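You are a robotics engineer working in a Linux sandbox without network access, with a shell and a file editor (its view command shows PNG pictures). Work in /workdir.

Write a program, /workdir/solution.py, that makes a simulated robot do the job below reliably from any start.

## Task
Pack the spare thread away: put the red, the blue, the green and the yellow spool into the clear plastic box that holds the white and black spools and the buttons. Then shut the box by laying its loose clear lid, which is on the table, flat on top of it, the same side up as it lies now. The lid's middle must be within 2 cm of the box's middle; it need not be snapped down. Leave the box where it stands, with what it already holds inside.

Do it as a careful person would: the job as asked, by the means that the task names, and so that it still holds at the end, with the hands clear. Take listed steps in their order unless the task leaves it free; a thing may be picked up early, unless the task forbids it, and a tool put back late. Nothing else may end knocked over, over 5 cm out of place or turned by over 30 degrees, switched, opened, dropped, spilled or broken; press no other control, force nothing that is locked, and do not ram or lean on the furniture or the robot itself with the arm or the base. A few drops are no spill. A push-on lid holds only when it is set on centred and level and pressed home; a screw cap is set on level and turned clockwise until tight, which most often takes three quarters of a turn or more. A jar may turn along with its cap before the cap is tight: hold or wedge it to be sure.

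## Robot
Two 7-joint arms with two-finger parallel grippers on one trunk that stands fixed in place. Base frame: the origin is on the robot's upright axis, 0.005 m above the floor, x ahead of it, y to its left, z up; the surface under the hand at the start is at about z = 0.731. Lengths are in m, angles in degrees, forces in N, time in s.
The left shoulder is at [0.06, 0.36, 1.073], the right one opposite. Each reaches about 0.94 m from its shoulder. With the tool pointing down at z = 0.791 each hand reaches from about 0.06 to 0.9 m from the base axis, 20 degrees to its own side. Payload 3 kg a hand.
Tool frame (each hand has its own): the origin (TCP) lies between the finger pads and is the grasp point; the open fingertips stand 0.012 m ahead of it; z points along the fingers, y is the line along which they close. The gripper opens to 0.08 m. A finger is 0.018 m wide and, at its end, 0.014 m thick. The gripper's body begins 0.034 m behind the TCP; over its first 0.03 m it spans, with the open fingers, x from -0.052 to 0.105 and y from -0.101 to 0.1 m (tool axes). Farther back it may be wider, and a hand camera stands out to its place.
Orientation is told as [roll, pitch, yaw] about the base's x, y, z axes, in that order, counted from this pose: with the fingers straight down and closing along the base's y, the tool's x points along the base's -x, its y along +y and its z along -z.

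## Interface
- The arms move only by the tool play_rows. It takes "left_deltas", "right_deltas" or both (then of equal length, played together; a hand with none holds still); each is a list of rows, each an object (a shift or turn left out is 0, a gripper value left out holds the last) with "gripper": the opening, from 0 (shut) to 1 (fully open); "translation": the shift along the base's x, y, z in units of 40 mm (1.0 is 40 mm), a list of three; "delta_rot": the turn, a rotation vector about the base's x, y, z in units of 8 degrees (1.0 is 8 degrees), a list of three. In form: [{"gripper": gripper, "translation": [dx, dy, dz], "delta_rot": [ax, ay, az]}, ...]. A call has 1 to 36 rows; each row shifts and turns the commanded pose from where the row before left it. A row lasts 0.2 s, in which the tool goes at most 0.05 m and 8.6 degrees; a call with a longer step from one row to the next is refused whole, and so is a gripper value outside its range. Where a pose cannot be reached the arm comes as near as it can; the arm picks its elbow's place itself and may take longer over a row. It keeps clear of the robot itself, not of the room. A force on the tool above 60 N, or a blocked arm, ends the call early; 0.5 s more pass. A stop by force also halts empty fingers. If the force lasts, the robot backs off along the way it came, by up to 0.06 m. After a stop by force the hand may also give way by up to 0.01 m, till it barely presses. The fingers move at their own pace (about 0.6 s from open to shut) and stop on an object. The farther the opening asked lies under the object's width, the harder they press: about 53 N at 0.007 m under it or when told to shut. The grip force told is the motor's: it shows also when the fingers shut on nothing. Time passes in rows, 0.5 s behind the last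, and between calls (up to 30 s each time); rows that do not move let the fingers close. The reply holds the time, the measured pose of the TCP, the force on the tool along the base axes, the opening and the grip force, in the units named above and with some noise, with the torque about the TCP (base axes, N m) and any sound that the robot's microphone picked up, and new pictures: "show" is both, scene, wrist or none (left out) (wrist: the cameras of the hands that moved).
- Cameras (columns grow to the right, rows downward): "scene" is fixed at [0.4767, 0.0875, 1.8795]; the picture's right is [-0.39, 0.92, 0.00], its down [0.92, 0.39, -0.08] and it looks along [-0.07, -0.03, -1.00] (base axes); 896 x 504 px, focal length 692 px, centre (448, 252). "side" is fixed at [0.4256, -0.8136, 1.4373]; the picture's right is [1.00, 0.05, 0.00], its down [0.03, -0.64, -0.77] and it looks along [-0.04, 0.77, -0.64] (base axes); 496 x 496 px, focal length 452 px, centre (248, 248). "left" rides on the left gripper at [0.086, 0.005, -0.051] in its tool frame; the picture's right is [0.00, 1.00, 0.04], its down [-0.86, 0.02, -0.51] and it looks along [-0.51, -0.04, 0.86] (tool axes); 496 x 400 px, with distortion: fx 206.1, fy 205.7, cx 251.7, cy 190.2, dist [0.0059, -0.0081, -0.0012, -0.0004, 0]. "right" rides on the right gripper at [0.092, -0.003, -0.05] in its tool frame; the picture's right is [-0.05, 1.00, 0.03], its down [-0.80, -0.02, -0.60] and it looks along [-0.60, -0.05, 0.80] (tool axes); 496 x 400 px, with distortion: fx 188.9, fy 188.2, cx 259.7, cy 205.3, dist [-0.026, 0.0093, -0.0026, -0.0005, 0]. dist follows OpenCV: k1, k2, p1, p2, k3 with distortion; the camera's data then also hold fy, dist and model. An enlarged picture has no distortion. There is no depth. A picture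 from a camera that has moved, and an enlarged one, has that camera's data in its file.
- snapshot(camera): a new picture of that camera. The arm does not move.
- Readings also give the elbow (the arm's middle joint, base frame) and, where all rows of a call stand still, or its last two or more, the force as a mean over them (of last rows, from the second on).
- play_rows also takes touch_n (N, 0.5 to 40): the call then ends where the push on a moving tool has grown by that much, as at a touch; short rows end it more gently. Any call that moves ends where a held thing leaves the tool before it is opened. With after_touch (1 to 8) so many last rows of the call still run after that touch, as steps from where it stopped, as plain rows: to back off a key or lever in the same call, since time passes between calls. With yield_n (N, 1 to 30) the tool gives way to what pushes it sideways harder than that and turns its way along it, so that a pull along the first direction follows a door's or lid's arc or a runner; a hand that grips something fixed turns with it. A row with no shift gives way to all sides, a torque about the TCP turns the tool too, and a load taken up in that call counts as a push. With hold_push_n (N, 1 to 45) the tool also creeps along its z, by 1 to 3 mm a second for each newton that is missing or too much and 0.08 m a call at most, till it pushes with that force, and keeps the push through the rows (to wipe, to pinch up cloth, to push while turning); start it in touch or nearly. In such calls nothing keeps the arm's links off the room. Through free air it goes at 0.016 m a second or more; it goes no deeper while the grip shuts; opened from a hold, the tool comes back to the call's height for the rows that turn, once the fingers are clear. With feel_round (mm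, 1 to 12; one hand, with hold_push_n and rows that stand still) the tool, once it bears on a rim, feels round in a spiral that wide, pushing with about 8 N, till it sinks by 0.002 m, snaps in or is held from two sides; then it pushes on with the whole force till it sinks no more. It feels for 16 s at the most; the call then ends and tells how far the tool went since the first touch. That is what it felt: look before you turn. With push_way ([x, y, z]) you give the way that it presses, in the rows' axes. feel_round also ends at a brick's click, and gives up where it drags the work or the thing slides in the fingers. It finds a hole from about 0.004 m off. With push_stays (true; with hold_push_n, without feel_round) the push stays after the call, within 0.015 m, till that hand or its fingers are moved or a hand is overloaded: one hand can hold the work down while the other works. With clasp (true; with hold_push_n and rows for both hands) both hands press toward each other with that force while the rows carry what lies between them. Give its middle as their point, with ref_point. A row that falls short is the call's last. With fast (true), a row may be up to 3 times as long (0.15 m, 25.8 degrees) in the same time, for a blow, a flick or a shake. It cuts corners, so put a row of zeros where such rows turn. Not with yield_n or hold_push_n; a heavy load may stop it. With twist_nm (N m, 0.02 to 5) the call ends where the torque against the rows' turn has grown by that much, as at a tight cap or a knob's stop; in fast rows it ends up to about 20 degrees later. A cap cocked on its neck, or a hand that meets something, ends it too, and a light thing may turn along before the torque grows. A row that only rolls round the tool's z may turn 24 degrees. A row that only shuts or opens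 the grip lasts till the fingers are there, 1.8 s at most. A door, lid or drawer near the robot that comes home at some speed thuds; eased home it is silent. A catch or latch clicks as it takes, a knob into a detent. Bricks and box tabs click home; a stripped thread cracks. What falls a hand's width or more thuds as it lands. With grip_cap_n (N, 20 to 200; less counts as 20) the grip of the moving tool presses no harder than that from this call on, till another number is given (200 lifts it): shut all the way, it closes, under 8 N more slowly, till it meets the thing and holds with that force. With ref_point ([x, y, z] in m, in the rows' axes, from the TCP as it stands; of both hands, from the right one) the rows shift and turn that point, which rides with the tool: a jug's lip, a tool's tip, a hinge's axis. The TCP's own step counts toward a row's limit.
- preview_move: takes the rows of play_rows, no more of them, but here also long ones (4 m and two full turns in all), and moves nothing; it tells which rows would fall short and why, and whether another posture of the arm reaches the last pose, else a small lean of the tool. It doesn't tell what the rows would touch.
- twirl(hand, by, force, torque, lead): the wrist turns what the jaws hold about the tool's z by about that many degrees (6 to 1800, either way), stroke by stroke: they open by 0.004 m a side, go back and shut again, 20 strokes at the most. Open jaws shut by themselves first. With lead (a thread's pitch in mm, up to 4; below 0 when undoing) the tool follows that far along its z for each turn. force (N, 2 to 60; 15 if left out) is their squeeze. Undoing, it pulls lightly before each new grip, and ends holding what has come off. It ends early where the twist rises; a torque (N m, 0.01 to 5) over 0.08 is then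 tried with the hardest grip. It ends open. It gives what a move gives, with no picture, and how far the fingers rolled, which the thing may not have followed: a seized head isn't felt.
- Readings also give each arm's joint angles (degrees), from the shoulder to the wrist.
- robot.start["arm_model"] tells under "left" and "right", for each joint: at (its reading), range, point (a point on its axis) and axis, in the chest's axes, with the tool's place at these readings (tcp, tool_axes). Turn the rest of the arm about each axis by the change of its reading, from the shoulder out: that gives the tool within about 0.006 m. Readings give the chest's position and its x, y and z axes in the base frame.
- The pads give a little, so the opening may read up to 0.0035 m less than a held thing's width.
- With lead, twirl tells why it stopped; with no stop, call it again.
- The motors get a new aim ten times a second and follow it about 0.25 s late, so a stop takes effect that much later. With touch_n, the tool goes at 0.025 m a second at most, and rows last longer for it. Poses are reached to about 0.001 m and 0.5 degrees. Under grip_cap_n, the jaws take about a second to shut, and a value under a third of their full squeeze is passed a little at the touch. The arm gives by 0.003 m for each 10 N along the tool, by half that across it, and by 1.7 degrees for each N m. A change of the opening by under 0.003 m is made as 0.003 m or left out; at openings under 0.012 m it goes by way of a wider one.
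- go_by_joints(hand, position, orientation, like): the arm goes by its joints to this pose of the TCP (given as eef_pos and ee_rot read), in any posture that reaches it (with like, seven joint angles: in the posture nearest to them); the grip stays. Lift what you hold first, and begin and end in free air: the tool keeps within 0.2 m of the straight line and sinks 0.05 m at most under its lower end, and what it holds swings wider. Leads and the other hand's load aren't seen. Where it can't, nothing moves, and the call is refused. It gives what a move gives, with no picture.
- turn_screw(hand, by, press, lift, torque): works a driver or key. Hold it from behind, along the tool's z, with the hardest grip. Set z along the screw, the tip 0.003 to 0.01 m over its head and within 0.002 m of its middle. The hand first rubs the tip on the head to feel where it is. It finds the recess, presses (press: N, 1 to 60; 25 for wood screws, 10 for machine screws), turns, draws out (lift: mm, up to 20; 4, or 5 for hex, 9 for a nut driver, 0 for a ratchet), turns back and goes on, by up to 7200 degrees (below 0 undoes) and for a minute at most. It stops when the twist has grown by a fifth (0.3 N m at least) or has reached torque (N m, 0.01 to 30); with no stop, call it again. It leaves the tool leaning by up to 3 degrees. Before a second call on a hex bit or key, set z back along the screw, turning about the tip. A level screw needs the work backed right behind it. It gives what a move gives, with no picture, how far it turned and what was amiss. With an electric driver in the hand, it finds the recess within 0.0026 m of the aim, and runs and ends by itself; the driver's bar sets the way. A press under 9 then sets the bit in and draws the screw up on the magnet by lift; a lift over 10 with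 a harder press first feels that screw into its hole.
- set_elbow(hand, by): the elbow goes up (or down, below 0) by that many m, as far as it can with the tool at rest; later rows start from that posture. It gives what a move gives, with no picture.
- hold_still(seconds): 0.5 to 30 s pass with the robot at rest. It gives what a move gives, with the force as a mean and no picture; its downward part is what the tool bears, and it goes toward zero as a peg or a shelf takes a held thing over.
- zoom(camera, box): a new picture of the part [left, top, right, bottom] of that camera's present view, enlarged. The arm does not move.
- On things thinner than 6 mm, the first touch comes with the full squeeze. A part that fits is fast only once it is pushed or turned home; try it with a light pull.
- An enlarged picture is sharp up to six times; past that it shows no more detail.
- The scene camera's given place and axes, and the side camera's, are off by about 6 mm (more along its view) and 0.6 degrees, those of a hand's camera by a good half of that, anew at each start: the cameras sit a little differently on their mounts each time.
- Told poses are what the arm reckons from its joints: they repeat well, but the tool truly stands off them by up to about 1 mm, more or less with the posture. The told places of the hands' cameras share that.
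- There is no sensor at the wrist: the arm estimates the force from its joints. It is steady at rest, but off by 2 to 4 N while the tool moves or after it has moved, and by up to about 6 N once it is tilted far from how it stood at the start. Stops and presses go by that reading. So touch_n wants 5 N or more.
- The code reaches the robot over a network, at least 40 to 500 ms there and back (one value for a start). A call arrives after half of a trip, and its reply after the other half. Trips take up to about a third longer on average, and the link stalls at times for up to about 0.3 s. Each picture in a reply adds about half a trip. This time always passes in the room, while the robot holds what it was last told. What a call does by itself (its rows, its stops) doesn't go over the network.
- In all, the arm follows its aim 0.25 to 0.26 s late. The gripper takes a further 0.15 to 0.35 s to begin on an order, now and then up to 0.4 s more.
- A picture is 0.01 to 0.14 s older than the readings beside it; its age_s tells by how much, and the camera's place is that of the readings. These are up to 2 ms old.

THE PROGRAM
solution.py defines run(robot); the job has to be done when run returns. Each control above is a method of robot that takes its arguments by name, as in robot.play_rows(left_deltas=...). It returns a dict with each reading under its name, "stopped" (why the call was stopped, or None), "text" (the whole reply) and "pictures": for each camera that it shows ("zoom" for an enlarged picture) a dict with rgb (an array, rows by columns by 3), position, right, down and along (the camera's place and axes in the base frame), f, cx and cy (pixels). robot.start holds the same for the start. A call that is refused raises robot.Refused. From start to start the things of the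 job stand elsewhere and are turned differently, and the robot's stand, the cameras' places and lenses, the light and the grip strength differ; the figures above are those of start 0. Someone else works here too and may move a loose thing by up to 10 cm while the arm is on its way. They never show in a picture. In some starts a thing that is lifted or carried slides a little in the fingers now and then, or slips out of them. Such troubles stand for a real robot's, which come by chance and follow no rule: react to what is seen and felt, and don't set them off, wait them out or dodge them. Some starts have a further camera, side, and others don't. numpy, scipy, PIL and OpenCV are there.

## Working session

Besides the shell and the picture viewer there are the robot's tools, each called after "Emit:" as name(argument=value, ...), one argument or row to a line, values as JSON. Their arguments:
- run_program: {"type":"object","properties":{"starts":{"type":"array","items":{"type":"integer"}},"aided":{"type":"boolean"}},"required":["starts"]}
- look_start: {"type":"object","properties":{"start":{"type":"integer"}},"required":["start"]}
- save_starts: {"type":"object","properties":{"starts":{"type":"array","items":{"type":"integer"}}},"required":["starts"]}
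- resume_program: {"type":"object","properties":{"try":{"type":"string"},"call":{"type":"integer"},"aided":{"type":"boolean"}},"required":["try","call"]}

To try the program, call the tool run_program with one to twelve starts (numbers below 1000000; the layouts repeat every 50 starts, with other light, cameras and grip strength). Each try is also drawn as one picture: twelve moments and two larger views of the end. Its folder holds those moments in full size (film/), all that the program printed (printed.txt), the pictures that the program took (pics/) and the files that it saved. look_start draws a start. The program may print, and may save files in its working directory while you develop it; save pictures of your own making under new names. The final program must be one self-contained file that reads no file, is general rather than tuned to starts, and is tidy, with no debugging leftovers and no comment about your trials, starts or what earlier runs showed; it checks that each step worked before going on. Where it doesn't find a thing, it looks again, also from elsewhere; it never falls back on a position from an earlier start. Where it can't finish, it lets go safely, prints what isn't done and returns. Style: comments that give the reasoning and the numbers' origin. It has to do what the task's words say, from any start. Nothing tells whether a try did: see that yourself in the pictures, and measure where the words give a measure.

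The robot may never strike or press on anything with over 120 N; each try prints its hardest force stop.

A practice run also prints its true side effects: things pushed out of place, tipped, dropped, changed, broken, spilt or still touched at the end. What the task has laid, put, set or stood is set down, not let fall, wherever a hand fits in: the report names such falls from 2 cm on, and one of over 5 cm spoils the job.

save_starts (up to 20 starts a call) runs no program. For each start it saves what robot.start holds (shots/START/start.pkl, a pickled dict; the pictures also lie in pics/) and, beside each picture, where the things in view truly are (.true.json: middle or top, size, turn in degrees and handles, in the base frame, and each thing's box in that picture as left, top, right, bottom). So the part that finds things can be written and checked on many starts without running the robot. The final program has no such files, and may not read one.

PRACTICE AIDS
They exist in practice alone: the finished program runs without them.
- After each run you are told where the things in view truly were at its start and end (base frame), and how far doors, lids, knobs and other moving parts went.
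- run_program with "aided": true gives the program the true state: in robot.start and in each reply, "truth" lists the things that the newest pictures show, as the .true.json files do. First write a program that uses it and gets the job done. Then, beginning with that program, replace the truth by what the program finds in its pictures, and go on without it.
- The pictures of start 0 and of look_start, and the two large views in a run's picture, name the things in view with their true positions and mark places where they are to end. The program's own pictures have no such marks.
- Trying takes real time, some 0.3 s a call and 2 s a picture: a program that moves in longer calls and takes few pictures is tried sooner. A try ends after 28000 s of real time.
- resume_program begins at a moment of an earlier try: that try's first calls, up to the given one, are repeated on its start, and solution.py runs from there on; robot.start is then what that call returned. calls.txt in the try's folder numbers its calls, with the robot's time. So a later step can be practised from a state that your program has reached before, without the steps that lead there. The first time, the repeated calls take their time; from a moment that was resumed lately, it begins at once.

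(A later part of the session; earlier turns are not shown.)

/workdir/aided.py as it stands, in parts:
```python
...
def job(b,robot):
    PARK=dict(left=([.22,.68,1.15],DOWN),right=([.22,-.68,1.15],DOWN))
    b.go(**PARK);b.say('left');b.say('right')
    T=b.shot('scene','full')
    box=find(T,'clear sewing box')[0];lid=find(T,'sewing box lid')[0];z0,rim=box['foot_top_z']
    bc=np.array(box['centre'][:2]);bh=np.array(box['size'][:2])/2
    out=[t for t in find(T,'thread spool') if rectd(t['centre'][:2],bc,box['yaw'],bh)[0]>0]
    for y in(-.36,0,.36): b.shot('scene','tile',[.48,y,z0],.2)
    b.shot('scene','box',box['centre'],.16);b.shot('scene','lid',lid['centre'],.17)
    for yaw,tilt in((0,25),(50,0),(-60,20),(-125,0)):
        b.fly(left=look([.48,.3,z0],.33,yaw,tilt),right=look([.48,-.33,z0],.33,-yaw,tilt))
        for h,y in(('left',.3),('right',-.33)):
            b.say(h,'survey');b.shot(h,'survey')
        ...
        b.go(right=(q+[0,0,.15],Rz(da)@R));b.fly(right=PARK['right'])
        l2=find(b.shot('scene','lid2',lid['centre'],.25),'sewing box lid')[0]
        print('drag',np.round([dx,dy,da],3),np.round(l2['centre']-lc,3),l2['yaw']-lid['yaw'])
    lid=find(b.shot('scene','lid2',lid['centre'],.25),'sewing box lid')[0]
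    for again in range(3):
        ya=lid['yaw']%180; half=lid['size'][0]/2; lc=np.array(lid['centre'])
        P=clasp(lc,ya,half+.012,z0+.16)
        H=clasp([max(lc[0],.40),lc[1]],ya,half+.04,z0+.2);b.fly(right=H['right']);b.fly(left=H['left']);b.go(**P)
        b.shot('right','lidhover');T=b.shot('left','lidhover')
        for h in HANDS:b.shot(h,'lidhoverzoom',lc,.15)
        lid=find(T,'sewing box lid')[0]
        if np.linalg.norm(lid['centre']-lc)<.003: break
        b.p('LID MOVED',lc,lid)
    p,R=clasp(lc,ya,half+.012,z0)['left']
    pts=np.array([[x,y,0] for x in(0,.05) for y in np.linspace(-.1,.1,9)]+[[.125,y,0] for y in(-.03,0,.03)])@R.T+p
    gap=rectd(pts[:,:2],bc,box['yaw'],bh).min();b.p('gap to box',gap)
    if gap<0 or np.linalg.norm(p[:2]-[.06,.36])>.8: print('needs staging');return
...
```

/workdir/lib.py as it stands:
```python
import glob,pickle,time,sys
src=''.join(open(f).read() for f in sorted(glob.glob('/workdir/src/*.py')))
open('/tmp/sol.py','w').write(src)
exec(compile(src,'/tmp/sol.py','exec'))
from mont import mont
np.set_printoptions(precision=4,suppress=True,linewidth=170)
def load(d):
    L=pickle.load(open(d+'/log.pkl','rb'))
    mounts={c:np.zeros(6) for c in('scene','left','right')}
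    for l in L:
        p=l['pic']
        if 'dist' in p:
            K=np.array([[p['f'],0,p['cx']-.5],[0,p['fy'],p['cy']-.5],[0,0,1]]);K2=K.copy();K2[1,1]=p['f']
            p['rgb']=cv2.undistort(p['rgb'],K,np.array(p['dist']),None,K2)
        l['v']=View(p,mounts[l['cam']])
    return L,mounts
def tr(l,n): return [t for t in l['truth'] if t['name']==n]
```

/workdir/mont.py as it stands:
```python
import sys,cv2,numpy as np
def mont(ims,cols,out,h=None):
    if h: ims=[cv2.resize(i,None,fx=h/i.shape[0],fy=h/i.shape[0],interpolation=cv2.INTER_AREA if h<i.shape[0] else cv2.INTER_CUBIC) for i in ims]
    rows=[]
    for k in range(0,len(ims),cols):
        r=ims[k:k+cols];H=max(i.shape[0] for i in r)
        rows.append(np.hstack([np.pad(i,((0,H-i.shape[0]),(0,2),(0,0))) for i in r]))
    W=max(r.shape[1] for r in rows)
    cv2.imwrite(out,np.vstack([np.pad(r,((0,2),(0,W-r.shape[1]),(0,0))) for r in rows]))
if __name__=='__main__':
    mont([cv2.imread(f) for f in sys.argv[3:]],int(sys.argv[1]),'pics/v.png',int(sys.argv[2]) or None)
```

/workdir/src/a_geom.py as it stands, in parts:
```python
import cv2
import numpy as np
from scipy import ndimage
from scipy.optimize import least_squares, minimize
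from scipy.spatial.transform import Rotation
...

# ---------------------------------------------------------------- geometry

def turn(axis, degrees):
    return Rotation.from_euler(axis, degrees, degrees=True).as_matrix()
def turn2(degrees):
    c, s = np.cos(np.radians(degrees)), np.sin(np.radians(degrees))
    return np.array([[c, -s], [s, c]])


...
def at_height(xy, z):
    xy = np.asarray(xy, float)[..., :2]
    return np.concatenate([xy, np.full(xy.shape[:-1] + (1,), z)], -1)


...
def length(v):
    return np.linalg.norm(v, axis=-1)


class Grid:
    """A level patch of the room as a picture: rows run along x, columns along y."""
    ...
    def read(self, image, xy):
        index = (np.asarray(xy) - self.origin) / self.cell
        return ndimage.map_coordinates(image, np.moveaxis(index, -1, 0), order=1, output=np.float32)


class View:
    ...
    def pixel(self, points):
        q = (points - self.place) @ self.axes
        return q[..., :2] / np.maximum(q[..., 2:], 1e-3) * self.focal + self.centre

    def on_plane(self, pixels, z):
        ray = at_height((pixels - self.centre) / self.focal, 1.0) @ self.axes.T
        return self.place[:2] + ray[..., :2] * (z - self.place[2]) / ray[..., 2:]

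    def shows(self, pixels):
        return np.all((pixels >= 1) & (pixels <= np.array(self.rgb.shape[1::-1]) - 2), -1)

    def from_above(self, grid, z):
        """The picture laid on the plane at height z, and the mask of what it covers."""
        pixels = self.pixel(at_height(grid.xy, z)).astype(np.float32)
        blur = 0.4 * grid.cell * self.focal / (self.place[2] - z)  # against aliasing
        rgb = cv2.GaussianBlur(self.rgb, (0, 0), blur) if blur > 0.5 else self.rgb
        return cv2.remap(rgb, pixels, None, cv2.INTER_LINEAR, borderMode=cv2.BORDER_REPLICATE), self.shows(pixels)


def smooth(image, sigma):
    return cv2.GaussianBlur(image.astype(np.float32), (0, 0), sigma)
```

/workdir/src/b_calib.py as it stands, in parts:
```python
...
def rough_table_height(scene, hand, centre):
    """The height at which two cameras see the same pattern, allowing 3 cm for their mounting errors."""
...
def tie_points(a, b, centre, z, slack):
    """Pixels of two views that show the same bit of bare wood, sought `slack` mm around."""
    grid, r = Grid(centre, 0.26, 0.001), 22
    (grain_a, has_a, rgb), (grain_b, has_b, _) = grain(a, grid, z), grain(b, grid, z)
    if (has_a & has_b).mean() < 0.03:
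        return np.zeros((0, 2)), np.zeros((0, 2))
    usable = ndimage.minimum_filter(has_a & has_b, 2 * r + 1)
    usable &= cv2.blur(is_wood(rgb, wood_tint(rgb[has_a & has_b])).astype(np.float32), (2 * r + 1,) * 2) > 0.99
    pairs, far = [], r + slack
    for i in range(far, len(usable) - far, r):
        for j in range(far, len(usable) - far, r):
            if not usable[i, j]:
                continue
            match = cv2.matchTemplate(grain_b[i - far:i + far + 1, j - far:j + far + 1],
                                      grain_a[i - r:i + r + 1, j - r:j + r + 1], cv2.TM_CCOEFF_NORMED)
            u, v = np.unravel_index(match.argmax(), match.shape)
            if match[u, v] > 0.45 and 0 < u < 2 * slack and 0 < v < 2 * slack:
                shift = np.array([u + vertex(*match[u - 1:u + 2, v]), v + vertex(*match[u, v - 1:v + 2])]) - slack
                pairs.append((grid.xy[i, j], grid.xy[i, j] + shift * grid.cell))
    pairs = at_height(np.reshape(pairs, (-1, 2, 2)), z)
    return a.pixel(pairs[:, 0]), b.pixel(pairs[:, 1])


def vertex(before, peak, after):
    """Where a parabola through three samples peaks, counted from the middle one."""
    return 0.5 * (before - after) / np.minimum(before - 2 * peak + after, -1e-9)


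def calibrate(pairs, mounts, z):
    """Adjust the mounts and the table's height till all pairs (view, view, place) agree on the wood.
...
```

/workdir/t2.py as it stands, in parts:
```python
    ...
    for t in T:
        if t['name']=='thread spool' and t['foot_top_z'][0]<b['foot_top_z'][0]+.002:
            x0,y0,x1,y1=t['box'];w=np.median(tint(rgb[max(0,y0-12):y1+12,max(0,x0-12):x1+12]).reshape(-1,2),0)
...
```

View /workdir/pics/v.png

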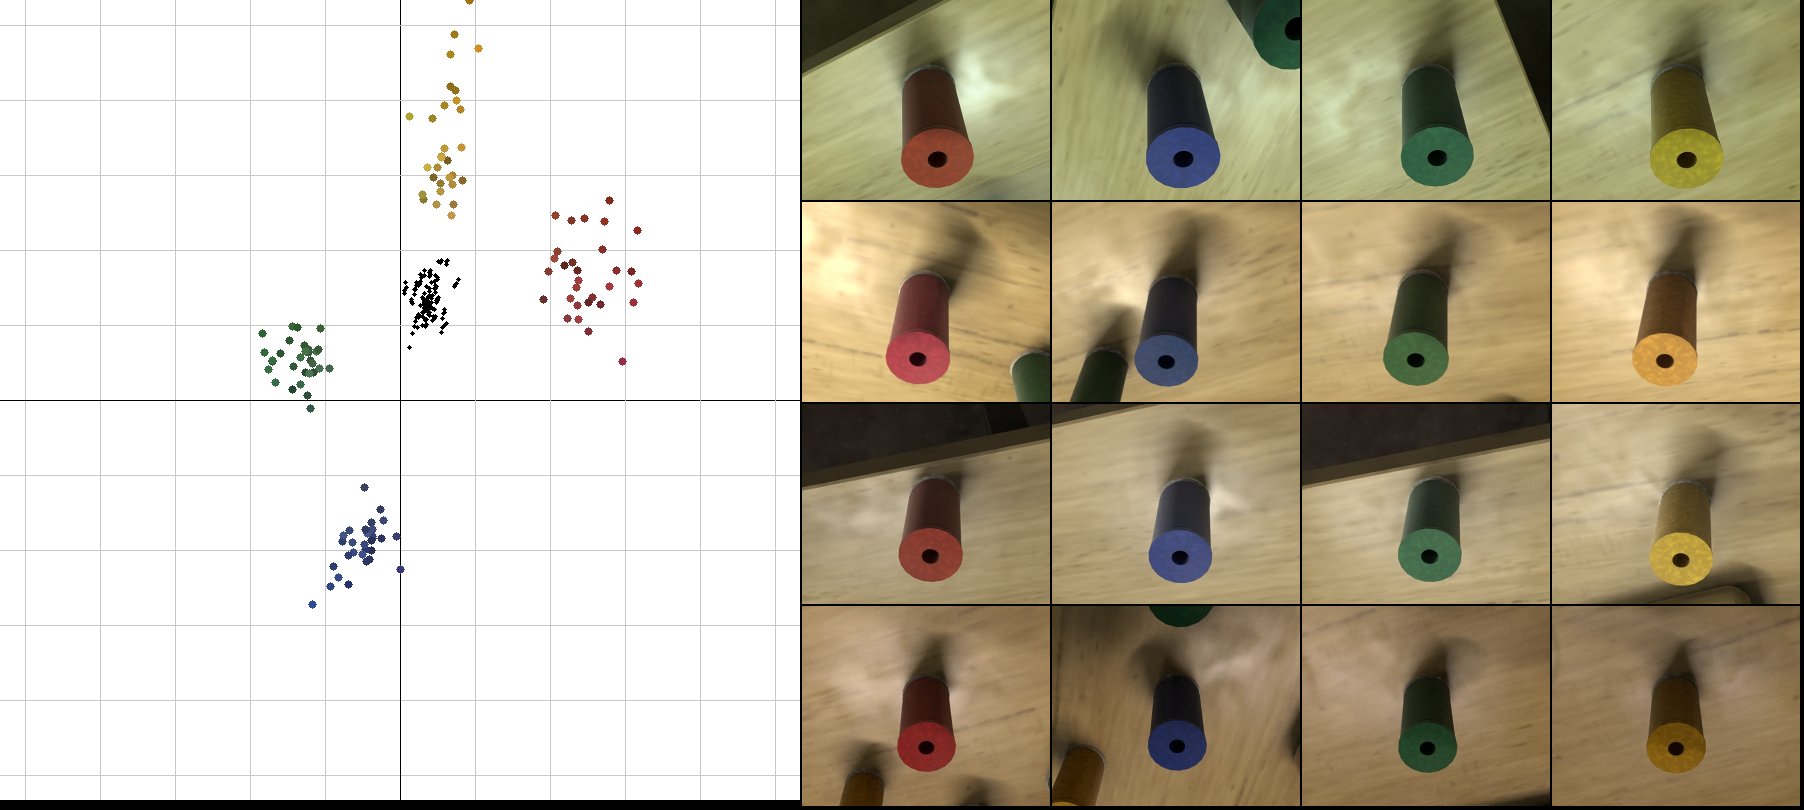

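```bash
cd /workdir; cat > src/c_colour.py <<'E'

# ------------------------------------------------------------------ colour

def tint(rgb):
    """Colour without brightness: (red against green, yellow against blue) of the logarithms."""
    r, g, b = np.moveaxis(np.log(rgb + 8), -1, 0)
    return np.stack([(r - g) / 2 ** 0.5, (r + g - 2 * b) / 6 ** 0.5], -1)


def wood_colour(pixels):
    """The table top's colour: brighter than the floor, and yellower than the white arms or anything clear."""
    pixels = pixels.reshape(-1, 3)[::5]
    pixels = pixels[pixels.mean(-1) >= 0.55 * np.percentile(pixels.mean(-1), 80)]
    yellow = tint(pixels)[:, 1]
    low, high = np.percentile(yellow, [55, 85])
    return np.median(pixels[(yellow >= low) & (yellow <= high)], 0)


def saturation(rgb, wood):
    """How much of the wood's tint a pixel has: 1 for bare wood, 0 for grey."""
    return tint(rgb) @ tint(wood) / length(tint(wood)) ** 2


def is_wood(rgb, wood, palest=0.7):
    """Wood has one hue however it is lit. Clear plastic over it leaves the hue and makes it paler."""
    share = saturation(rgb, wood)
    off_hue = length(tint(rgb) - share[..., None] * tint(wood))
    return (off_hue < 0.06) & (share > palest) & (share < 1.7) & (rgb.mean(-1) > 0.5 * wood.mean())

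E
sed -i 's/    usable &= cv2.blur(is_wood(rgb, wood_tint(rgb\[has_a & has_b\])).astype(np.float32), (2 \* r + 1,) \* 2) > 0.99/    bare = is_wood(smooth(rgb, 1.2), wood_colour(rgb[has_a \& has_b]), 0.6)\n    usable \&= ndimage.uniform_filter(bare.astype(np.float32), 2 * r + 1) > 0.99/' src/b_calib.py
cat > src/d_clear.py <<'E'

# ------------------------------------------------- the clear box and its lid

class Slab:
    """An upright rounded rectangle: the box or the lid. `yaw` is the direction of its long sides."""

    def __init__(self, shape, centre, yaw, size, foot):
        self.shape, self.centre, self.yaw, self.size, self.foot = shape, np.array(centre, float), yaw, size, foot
        self.half = size * np.array([0.5, 0.5 * shape.width])
        self.top = foot + size * shape.height

    def moved(self, centre, yaw=None, foot=None):
        return Slab(self.shape, centre, self.yaw if yaw is None else yaw, self.size,
                    self.foot if foot is None else foot)

    def distance(self, xy):
        """From the outline; below 0 inside."""
        return rectangle_distance(xy, self.centre, self.yaw, self.half)

    def side(self, k, share, eye):
        """Points (`share` from -1 to 1) on the straight part of side k's silhouette as seen from `eye`,
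        the outward normal, and whether that silhouette is the upper edge rather than the foot."""
        normal = turn2(self.yaw + 90 * k)[:, 0]
        out, across = self.half[k % 2], self.half[1 - k % 2] - CORNER * self.size
        inset = self.shape.taper * self.size
        upper = (eye[:2] - self.centre) @ normal - out < inset * (eye[2] - self.top) / (self.top - self.foot)
        xy = self.centre + normal * (out if upper else out - inset) + np.outer(share * across, [-normal[1], normal[0]])
        return at_height(xy, self.top - 0.001 if upper else self.foot + 0.001), at_height(normal, 0.0), upper


def rectangle_distance(xy, centre, yaw, half):
    over = np.abs((np.asarray(xy) - centre) @ turn2(yaw)) - half
    return length(np.maximum(over, 0)) + np.minimum(over.max(-1), 0)


def clear_candidates(view, grid, shape, sizes, foot):
    """Rectangles along whose outline the wood turns paler, as (score, slab, dark area inside it)."""
    rgb, covered = view.from_above(grid, foot + np.mean(sizes) * shape.height)
    if covered.mean() < 0.02:
        return []
    wood = wood_colour(rgb[covered])
    veiled = is_wood(smooth(rgb, 0.7), wood, 0.25) & covered
    slope = np.stack(np.gradient(np.log(np.clip(saturation(smooth(rgb, 1.2), wood), 0.2, 2))), -1)
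    # The plastic takes 20 to 40 % of the tint away over about three cells; steeper edges count no more.
    slope *= (ndimage.binary_erosion(veiled, iterations=2) / np.maximum(length(slope), 0.05))[..., None]
    best, choice, r = np.zeros(covered.shape), np.zeros(covered.shape + (2,)), int(0.65 * max(sizes) / grid.cell)
    for size in sizes:
        for yaw in range(0, 180, 4):
            kernel = np.zeros((2 * r + 1, 2 * r + 1, 2), np.float32)
            for k, count in enumerate((40, 60, 40, 60)):
                points, normal, _ = Slab(shape, (0, 0), yaw, size, 0).side(k, np.linspace(-1, 1, count), np.eye(3)[2])
                np.add.at(kernel, tuple(np.round(points[:, :2] / grid.cell).astype(int).T + r), normal[:2] / 200)
            score = sum(cv2.filter2D(slope[..., i], -1, kernel[..., i], borderType=cv2.BORDER_CONSTANT) for i in (0, 1))
            choice[score > best] = yaw, size
            best = np.maximum(best, score)
    found = []
    while best.max() > 0.2 and len(found) < 5:
        peak = np.unravel_index(best.argmax(), best.shape)
        slab = Slab(shape, grid.xy[peak], *choice[peak], foot)
        inside = (slab.distance(grid.xy) < -0.035) & covered
        if inside.any():
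            grey = rgb[inside].mean(-1)
            dark = (grey < 0.55 * np.median(grey)).sum() * grid.cell ** 2
            found.append((best[peak] * min(1, veiled[inside].mean() / 0.6), slab, dark))
        best[length(grid.xy - slab.centre) < 0.1] = 0
    return sorted(found, key=lambda entry: -entry[0])


def edge_near(view, points, normal, slack):
    """The straight edge of a clear sheet within `slack` of a row of points: its ends, and its strength (0 to 1)."""
    step = 0.0005
    offsets = np.arange(-slack - 0.004, slack + 0.004 + step / 2, step)
    pixels = view.pixel(points[:, None] + offsets[:, None] * normal).astype(np.float32)
    shown = view.shows(pixels).all(1)
    if shown.mean() < 0.3:
        return None, 0.0
    points = points[shown]
    rgb = np.log(cv2.remap(view.rgb, pixels[shown], None, cv2.INTER_LINEAR) + 8)
    # The plastic's grey veil adds more blue than red on wood, and more of everything on the dark floor.
    veil = ndimage.gaussian_filter(rgb[..., 2] - 0.6 * rgb[..., 0], (2, 1.6), order=(0, 1))
    fall = np.tanh(-veil / 0.02).astype(np.float32)
    share = np.linspace(-1, 1, len(points))
    rows, columns = np.indices(fall.shape, np.float32)
    leans = np.arange(-0.6 * slack, 0.6 * slack, step / 2)
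    lines = np.array([cv2.remap(fall, columns + np.float32(lean / step * share)[:, None], rows, cv2.INTER_LINEAR).mean(0)
                      for lean in leans])
    i, j = np.unravel_index(lines[:, 8:-8].argmax(), lines[:, 8:-8].shape)
    offset = offsets[j + 8] + step * np.clip(vertex(*lines[i, j + 7:j + 10]), -1, 1)
    return points[[0, -1]] + np.outer([offset - leans[i], offset + leans[i]], normal), float(lines[i, j + 8])


def fit_slab(slab, views, free_size=False):
    """Fit a slab to its edges in the views. Gives it and how many of its four sides were found where they belong."""
    for slack in (0.012, 0.005, 0.003):
        edges = []
        for view in views:
            for k in range(4):
                points, normal, upper = slab.side(k, np.linspace(-1, 1, 120), view.place)
                ends, strength = edge_near(view, points, normal, slack)
                if strength > 0.2:
                    # The box's foot is rounded, so its silhouette there is only a hint.
                    edges.append((view, k, view.pixel(ends), strength * (1 if upper or not slab.shape.taper else 0.2)))

        def varied(x):
            return Slab(slab.shape, slab.centre + x[:2], slab.yaw + 500 * x[2], slab.size + x[3] * free_size, slab.foot)

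        def misses(trial):
            result = []
            for view, k, pixels, _ in edges:
                (point,), normal, _ = trial.side(k, np.zeros(1), view.place)
                result.append((view.on_plane(pixels, point[2]) - point[:2]) @ normal[:2])
            return np.reshape(result, (-1, 2))

        weight = np.array([edge[3] for edge in edges])[:, None]
        slab = varied(least_squares(lambda x: np.r_[(misses(varied(x)) * weight).ravel(), 0.01 * x] * 1000,
                                    np.zeros(4), loss="soft_l1", f_scale=0.4, x_scale=0.001).x)
    return slab, len({edge[1] for edge, miss in zip(edges, misses(slab)) if np.abs(miss).max() < 0.0025})

E
python3 - <<'E'
s=open('/workdir/src/a_geom.py').read()
s=s.replace("import cv2\n","from collections import namedtuple\n\nimport cv2\n").replace("least_squares, minimize","least_squares")
s=s.replace("""

# ---------------------------------------------------------------- geometry""","""
# The things keep their proportions while their sizes vary, so shapes are shares of the length.
Shape = namedtuple("Shape", "width height taper")
BOX = Shape(width=0.682, height=0.341, taper=0.03)
LID = Shape(width=0.692, height=0.040, taper=0.0)
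CORNER = 0.07  # the rounded corners
LID_TO_BOX = 1.037  # the lid's skirt goes round the rim
BOX_LENGTHS = (0.204, 0.215, 0.226, 0.237)  # 0.22 m, give or take 8 percent


# ---------------------------------------------------------------- geometry""",1)
open('/workdir/src/a_geom.py','w').write(s)
E
cat >> lib.py <<'E'
def loadcal(d):
    L,m=load(d)
    z,q=rough_table_height(L[0]['v'],L[6]['v'],[.48,.3])
    pairs=[(l['v'],s['v'],[.48,.3 if l['cam']=='left' else -.33]) for l in L if l['tag']=='survey' for s in (L[2:4] if l['cam']=='left' else L[1:3])]
    z,n=calibrate(pairs,m,z)
    return L,z
def err(s,t): return np.r_[(s.centre-t['centre'][:2])*1000,(s.yaw-t['yaw']+90)%180-90,(s.size-t['size'][0])*1000].round(1)
E
cat > t3.py <<'E'
from lib import *
for d in sys.argv[1:]:
    L,z=loadcal(d);b=tr(L[0],'clear sewing box')[0];l=tr(L[0],'sewing box lid')[0]
    print(d,z,b['foot_top_z'][0])
    G=Grid([.52,-.05],[.33,.72],.003)
    for shape,sizes,t,tag in((BOX,BOX_LENGTHS,b,'box'),(LID,[b['size'][0]*LID_TO_BOX],l,'lid')):
        t0=time.time();C=clear_candidates(L[0]['v'],G,shape,sizes,z)
        print(' ',tag,[(round(c[0],2),c[1].centre.round(2).tolist(),round(c[2]*1e4,1)) for c in C].__repr__().replace('np.float64',''),round(time.time()-t0,1))
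        s=min(C,key=lambda c:length(c[1].centre-t['centre'][:2]))[1]
        V=[x['v'] for x in L if x['tag']==tag]
        for vs in [[v] for v in V]+[V[1:]]*(len(V)>1):
            f,n=fit_slab(s,vs,True);print('     ',len(vs),err(f,t),n,end='')
        print()
        for tg in(['held'] if tag=='box' else ['lidhover','lidlow']):
            X=[x for x in L if x['tag']==tg]
            for xs in ([[x] for x in X] if tag=='box' else [X]*(len(X)>0)):
                t=tr(xs[0],t['name'])[0]
                f2,n=fit_slab(f.moved(t['centre'][:2],t['yaw']),[x['v'] for x in xs]);print('     ',tg,err(f2,t)[:3],n,end='')
        print()
E
python3 t3.py runs/008* runs/007_start3
```

```text
runs/008_start18 0.7954272623000703 0.795
  box [((1.0), [0.68, 0.08], (6.5)), ((0.65), [0.6, -0.42], (0.0)), ((0.43), [0.67, 0.18], (0.0)), ((0.38), [0.68, -0.02], (5.1)), ((0.35), [0.68, 0.29], (0.0))] 2.9
      1 [-1.4  0.1 -0.5 -0.3] 4      1 [-5.5  3.3 -0.7 -8.5] 3      1 [ 0.1 -0.8 -0.6  0.1] 4      1 [-0.2 -0.2 -0.6 -0.5] 4      3 [-0.2 -0.8 -0.6 -0. ] 4
      held [-0.3 -1.  -0.4] 4      held [-0.4 -0.8 -0.3] 3      held [-0.1 -1.2  0.9] 3      held [ 0.1 -1.9 -0.5] 3
  lid [((0.99), [0.67, 0.08], (8.9)), ((0.67), [0.59, -0.44], (0.0)), ((0.45), [0.67, 0.19], (0.2)), ((0.42), [0.67, -0.02], (5.7)), ((0.35), [0.67, 0.3], (0.0))] 0.8
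      1 [-0.2 -0.3 -0.5 -4.4] 4      1 [-0.7  0.1 -0.4 -3.6] 4      1 [-0.6  0.  -0.7 -3.9] 4      2 [-0.7  0.1 -0.6 -3.7] 4
      lidhover [-0.8  0.4 -0.2] 3      lidlow [-0.9  3.5 -0.3] 3
runs/008_start2 0.8125272809427304 0.812
  box [((0.91), [0.48, 0.05], (5.5)), ((0.69), [0.37, -0.36], (0.0)), ((0.34), [0.73, 0.36], (0.0)), ((0.33), [0.38, 0.05], (30.2)), ((0.3), [0.59, 0.05], (0.0))] 2.8
      1 [ 11.7  -8.   -0.  -22.9] 4      1 [-12.6  -1.   -0.   -3.6] 3      1 [  8.9   2.1  -0.1 -10.8] 3      1 [ 6.3  3.   0.1 -7.5] 3      3 [ 8.3  2.4 -0.  -9.8] 3
      held [  8.8 -12.1  -0. ] 2      held [-1.3 -8.8 -1.1] 2      held [ 9.4  3.7 -0.2] 2      held [-11.9   6.7   1.7] 2
  lid [((0.66), [0.35, -0.38], (0.0)), ((0.66), [0.47, 0.06], (11.0)), ((0.28), [0.73, 0.4], (0.0)), ((0.27), [0.57, 0.06], (1.2)), ((0.0), [0.2, -0.37], (20.5))] 0.5
      1 [ 1.   1.2  0.4 -3. ] 4      1 [ 0.2  0.5  0.4 -3.8] 4      1 [ 0.4  0.3  0.4 -3.9] 4      2 [ 0.3  0.4  0.4 -3.8] 4
      lidhover [-0.3 -0.2  0.1] 4      lidlow [0.7 4.2 0.9] 3
runs/008_start21 0.7351924746681432 0.735
  box [((0.77), [0.5, -0.09], (10.3)), ((0.7), [0.4, -0.36], (0.0)), ((0.5), [0.44, 0.03], (0.2)), ((0.41), [0.55, 0.11], (0.0)), ((0.0), [0.66, 0.31], (0.0))] 2.8
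      1 [ 2.2 -1.  -0.2 -2.3] 3      1 [ 0.6  0.3 -0.4  0.6] 4      1 [ 0.5  0.3 -0.4  0.6] 4      1 [ 0.7  0.6 -0.2  0.8] 4      3 [ 0.6  0.4 -0.4  0.6] 4
      held [-0.2  0.3 -0.2] 3      held [ 0.  -0.1 -0.4] 3      held [ 0.4 -0.5 -0.5] 3      held [-5.8 -0.4 -0.1] 3
  lid [((0.7), [0.42, -0.39], (0.0)), ((0.64), [0.5, -0.09], (8.8)), ((0.45), [0.46, 0.03], (0.1)), ((0.39), [0.55, 0.06], (0.0)), ((0.01), [0.7, 0.33], (0.0))] 0.7
      1 [-0.7 -0.5 -0.4 -5. ] 4      1 [ 0.6  0.7 -0.3 -2.8] 4      1 [ 0.5  1.  -0.2 -3.4] 3      2 [ 0.5  0.7 -0.3 -2.9] 4
      lidhover [-0.7  0.7  0.4] 4
runs/008_start8 0.7253307986754863 0.725
  box [((0.69), [0.44, -0.07], (5.2)), ((0.67), [0.4, -0.33], (0.0)), ((0.3), [0.58, -0.04], (5.0)), ((0.24), [0.57, -0.59], (0.0)), ((0.0), [0.27, -0.04], (7.4))] 3.0
      1 [3.4 3.2 0.6 4.7] 4      1 [ 0.6 -0.2  0.3  0.1] 4      1 [0.8 0.  0.2 0.6] 4      1 [1.1 0.3 0.4 0.5] 4      3 [1.  0.  0.3 0.4] 4
      held [-0.1 11.3 -0.2] 2      held [-0.6 -0.3  0.1] 3      held [ 4.6 -0.1  0.3] 4      held [0.5 3.8 0. ] 3
  lid [((0.67), [0.38, -0.36], (0.0)), ((0.49), [0.42, -0.08], (6.0)), ((0.22), [0.56, -0.64], (0.0)), ((0.0), [0.25, -0.05], (7.1)), ((0.0), [0.25, -0.16], (3.2))] 0.7
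      1 [ 0.3  0.3  0.3 -2.8] 4      1 [-0.2 -0.4  0.2 -3.1] 4      1 [-0.3 -0.5  0.3 -3.3] 4      2 [-0.1 -0.4  0.3 -3.1] 4
      lidhover [0.1 0.9 0.1] 4
runs/007_start3 0.8221467020176686 0.822
  box [((0.75), [0.42, 0.03], (6.5)), ((0.69), [0.35, -0.33], (0.0)), ((0.4), [0.74, 0.07], (0.2)), ((0.39), [0.66, -0.04], (0.1)), ((0.22), [0.66, 0.44], (0.0))] 2.8
      1 [ 0.4  0.2 -0.3 -0.2] 4      1 [ 0.8  0.  -0.3  0.7] 4      1 [-0.5 -8.4 -0.6  0.3] 3      1 [ 0.9 -0.2 -0.3  0.3] 4      3 [ 0.9 -0.1 -0.3  0.4] 4
      held [ 0.3 -0.3 -0.4] 3      held [ 7.3 -0.8 -0.3] 3      held [-13.8   2.1  -0.5] 3      held [-0.3 -0.7 -0. ] 2
  lid [((0.74), [0.41, 0.03], (7.5)), ((0.67), [0.33, -0.35], (0.0)), ((0.36), [0.72, 0.14], (3.6)), ((0.35), [0.52, 0.01], (5.9)), ((0.2), [0.66, 0.47], (0.1))] 0.5
      1 [-1.2  0.4  0.2 -3. ] 4
      lidhover [-1.8  1.7  0.3] 4      lidlow [-0.3  0.4  0.6] 1
```

```bash
cd /workdir; sed -i 's/def fit_slab(slab, views, free_size=False):/def fit_slab(slab, views, doubt, free_size=False):/; s/for slack in (0.012, 0.005, 0.003):/for slack in (doubt, 0.004, 0.003):/' src/d_clear.py; cat >> lib.py <<'E'
def draw(v,slabs):
    im=np.ascontiguousarray(v.rgb[...,::-1].astype(np.uint8))
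    for s,c in zip(slabs,((0,0,255),(255,0,0),(0,255,0))):
        for k in range(4):
            for p in v.pixel(s.side(k,np.linspace(-1,1,9),v.place)[0]):
                if np.abs(p).max()<5000: cv2.circle(im,tuple(np.round(p).astype(int)),1,c,-1)
    return im
E
cat > t4.py <<'E'
from lib import *
ims=[]
for d in ('runs/008_start2','runs/008_start18','runs/007_start3'):
    L,z=loadcal(d)
    X=[x for x in L if x['tag']=='overbox'];b=tr(X[0],'clear sewing box')[0];l=tr(X[0],'sewing box lid')[0]
    V=[x['v'] for x in X]
    B,n=fit_slab(Slab(BOX,b['centre'][:2],b['yaw'],b['size'][0],z),V,.005);print(err(B,b),n)
    Li,n=fit_slab(Slab(LID,l['centre'][:2],l['yaw'],l['size'][0]-.0033,l['centre'][2]-.0047),V,.012);print(err(Li,l),n)
    ims+=[draw(v,[B,Li]) for v in V]
    x=L[-1];l=tr(x,'sewing box lid')[0]
    Li,n=fit_slab(Slab(LID,b['centre'][:2],b['yaw'],l['size'][0]-.0033,B.top-.003),[x['v']],.012,True);print('end',err(Li,l),n);ims.append(draw(x['v'],[Li]))
mont(ims,3,'pics/v.png')
E
python3 t4.py
```

```text
[-0.2 -0.  -0.2  0. ] 1
[ 1.3 -0.2 -0.2 -3.3] 2
end [-0.6  0.3 -0.3 -3.9] 4
[ 1.  -3.4  0.2  0. ] 3
[-0.7 -3.3  0.1 -3.3] 3
end [-0.1 -2.6  0.4 -2.7] 4
[-0.5  0.1 -0.5  0. ] 1
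[ 1.3 -0.  -1.6 -3.3] 2
end [-0.4  1.4 -0.5 -5.1] 3
```

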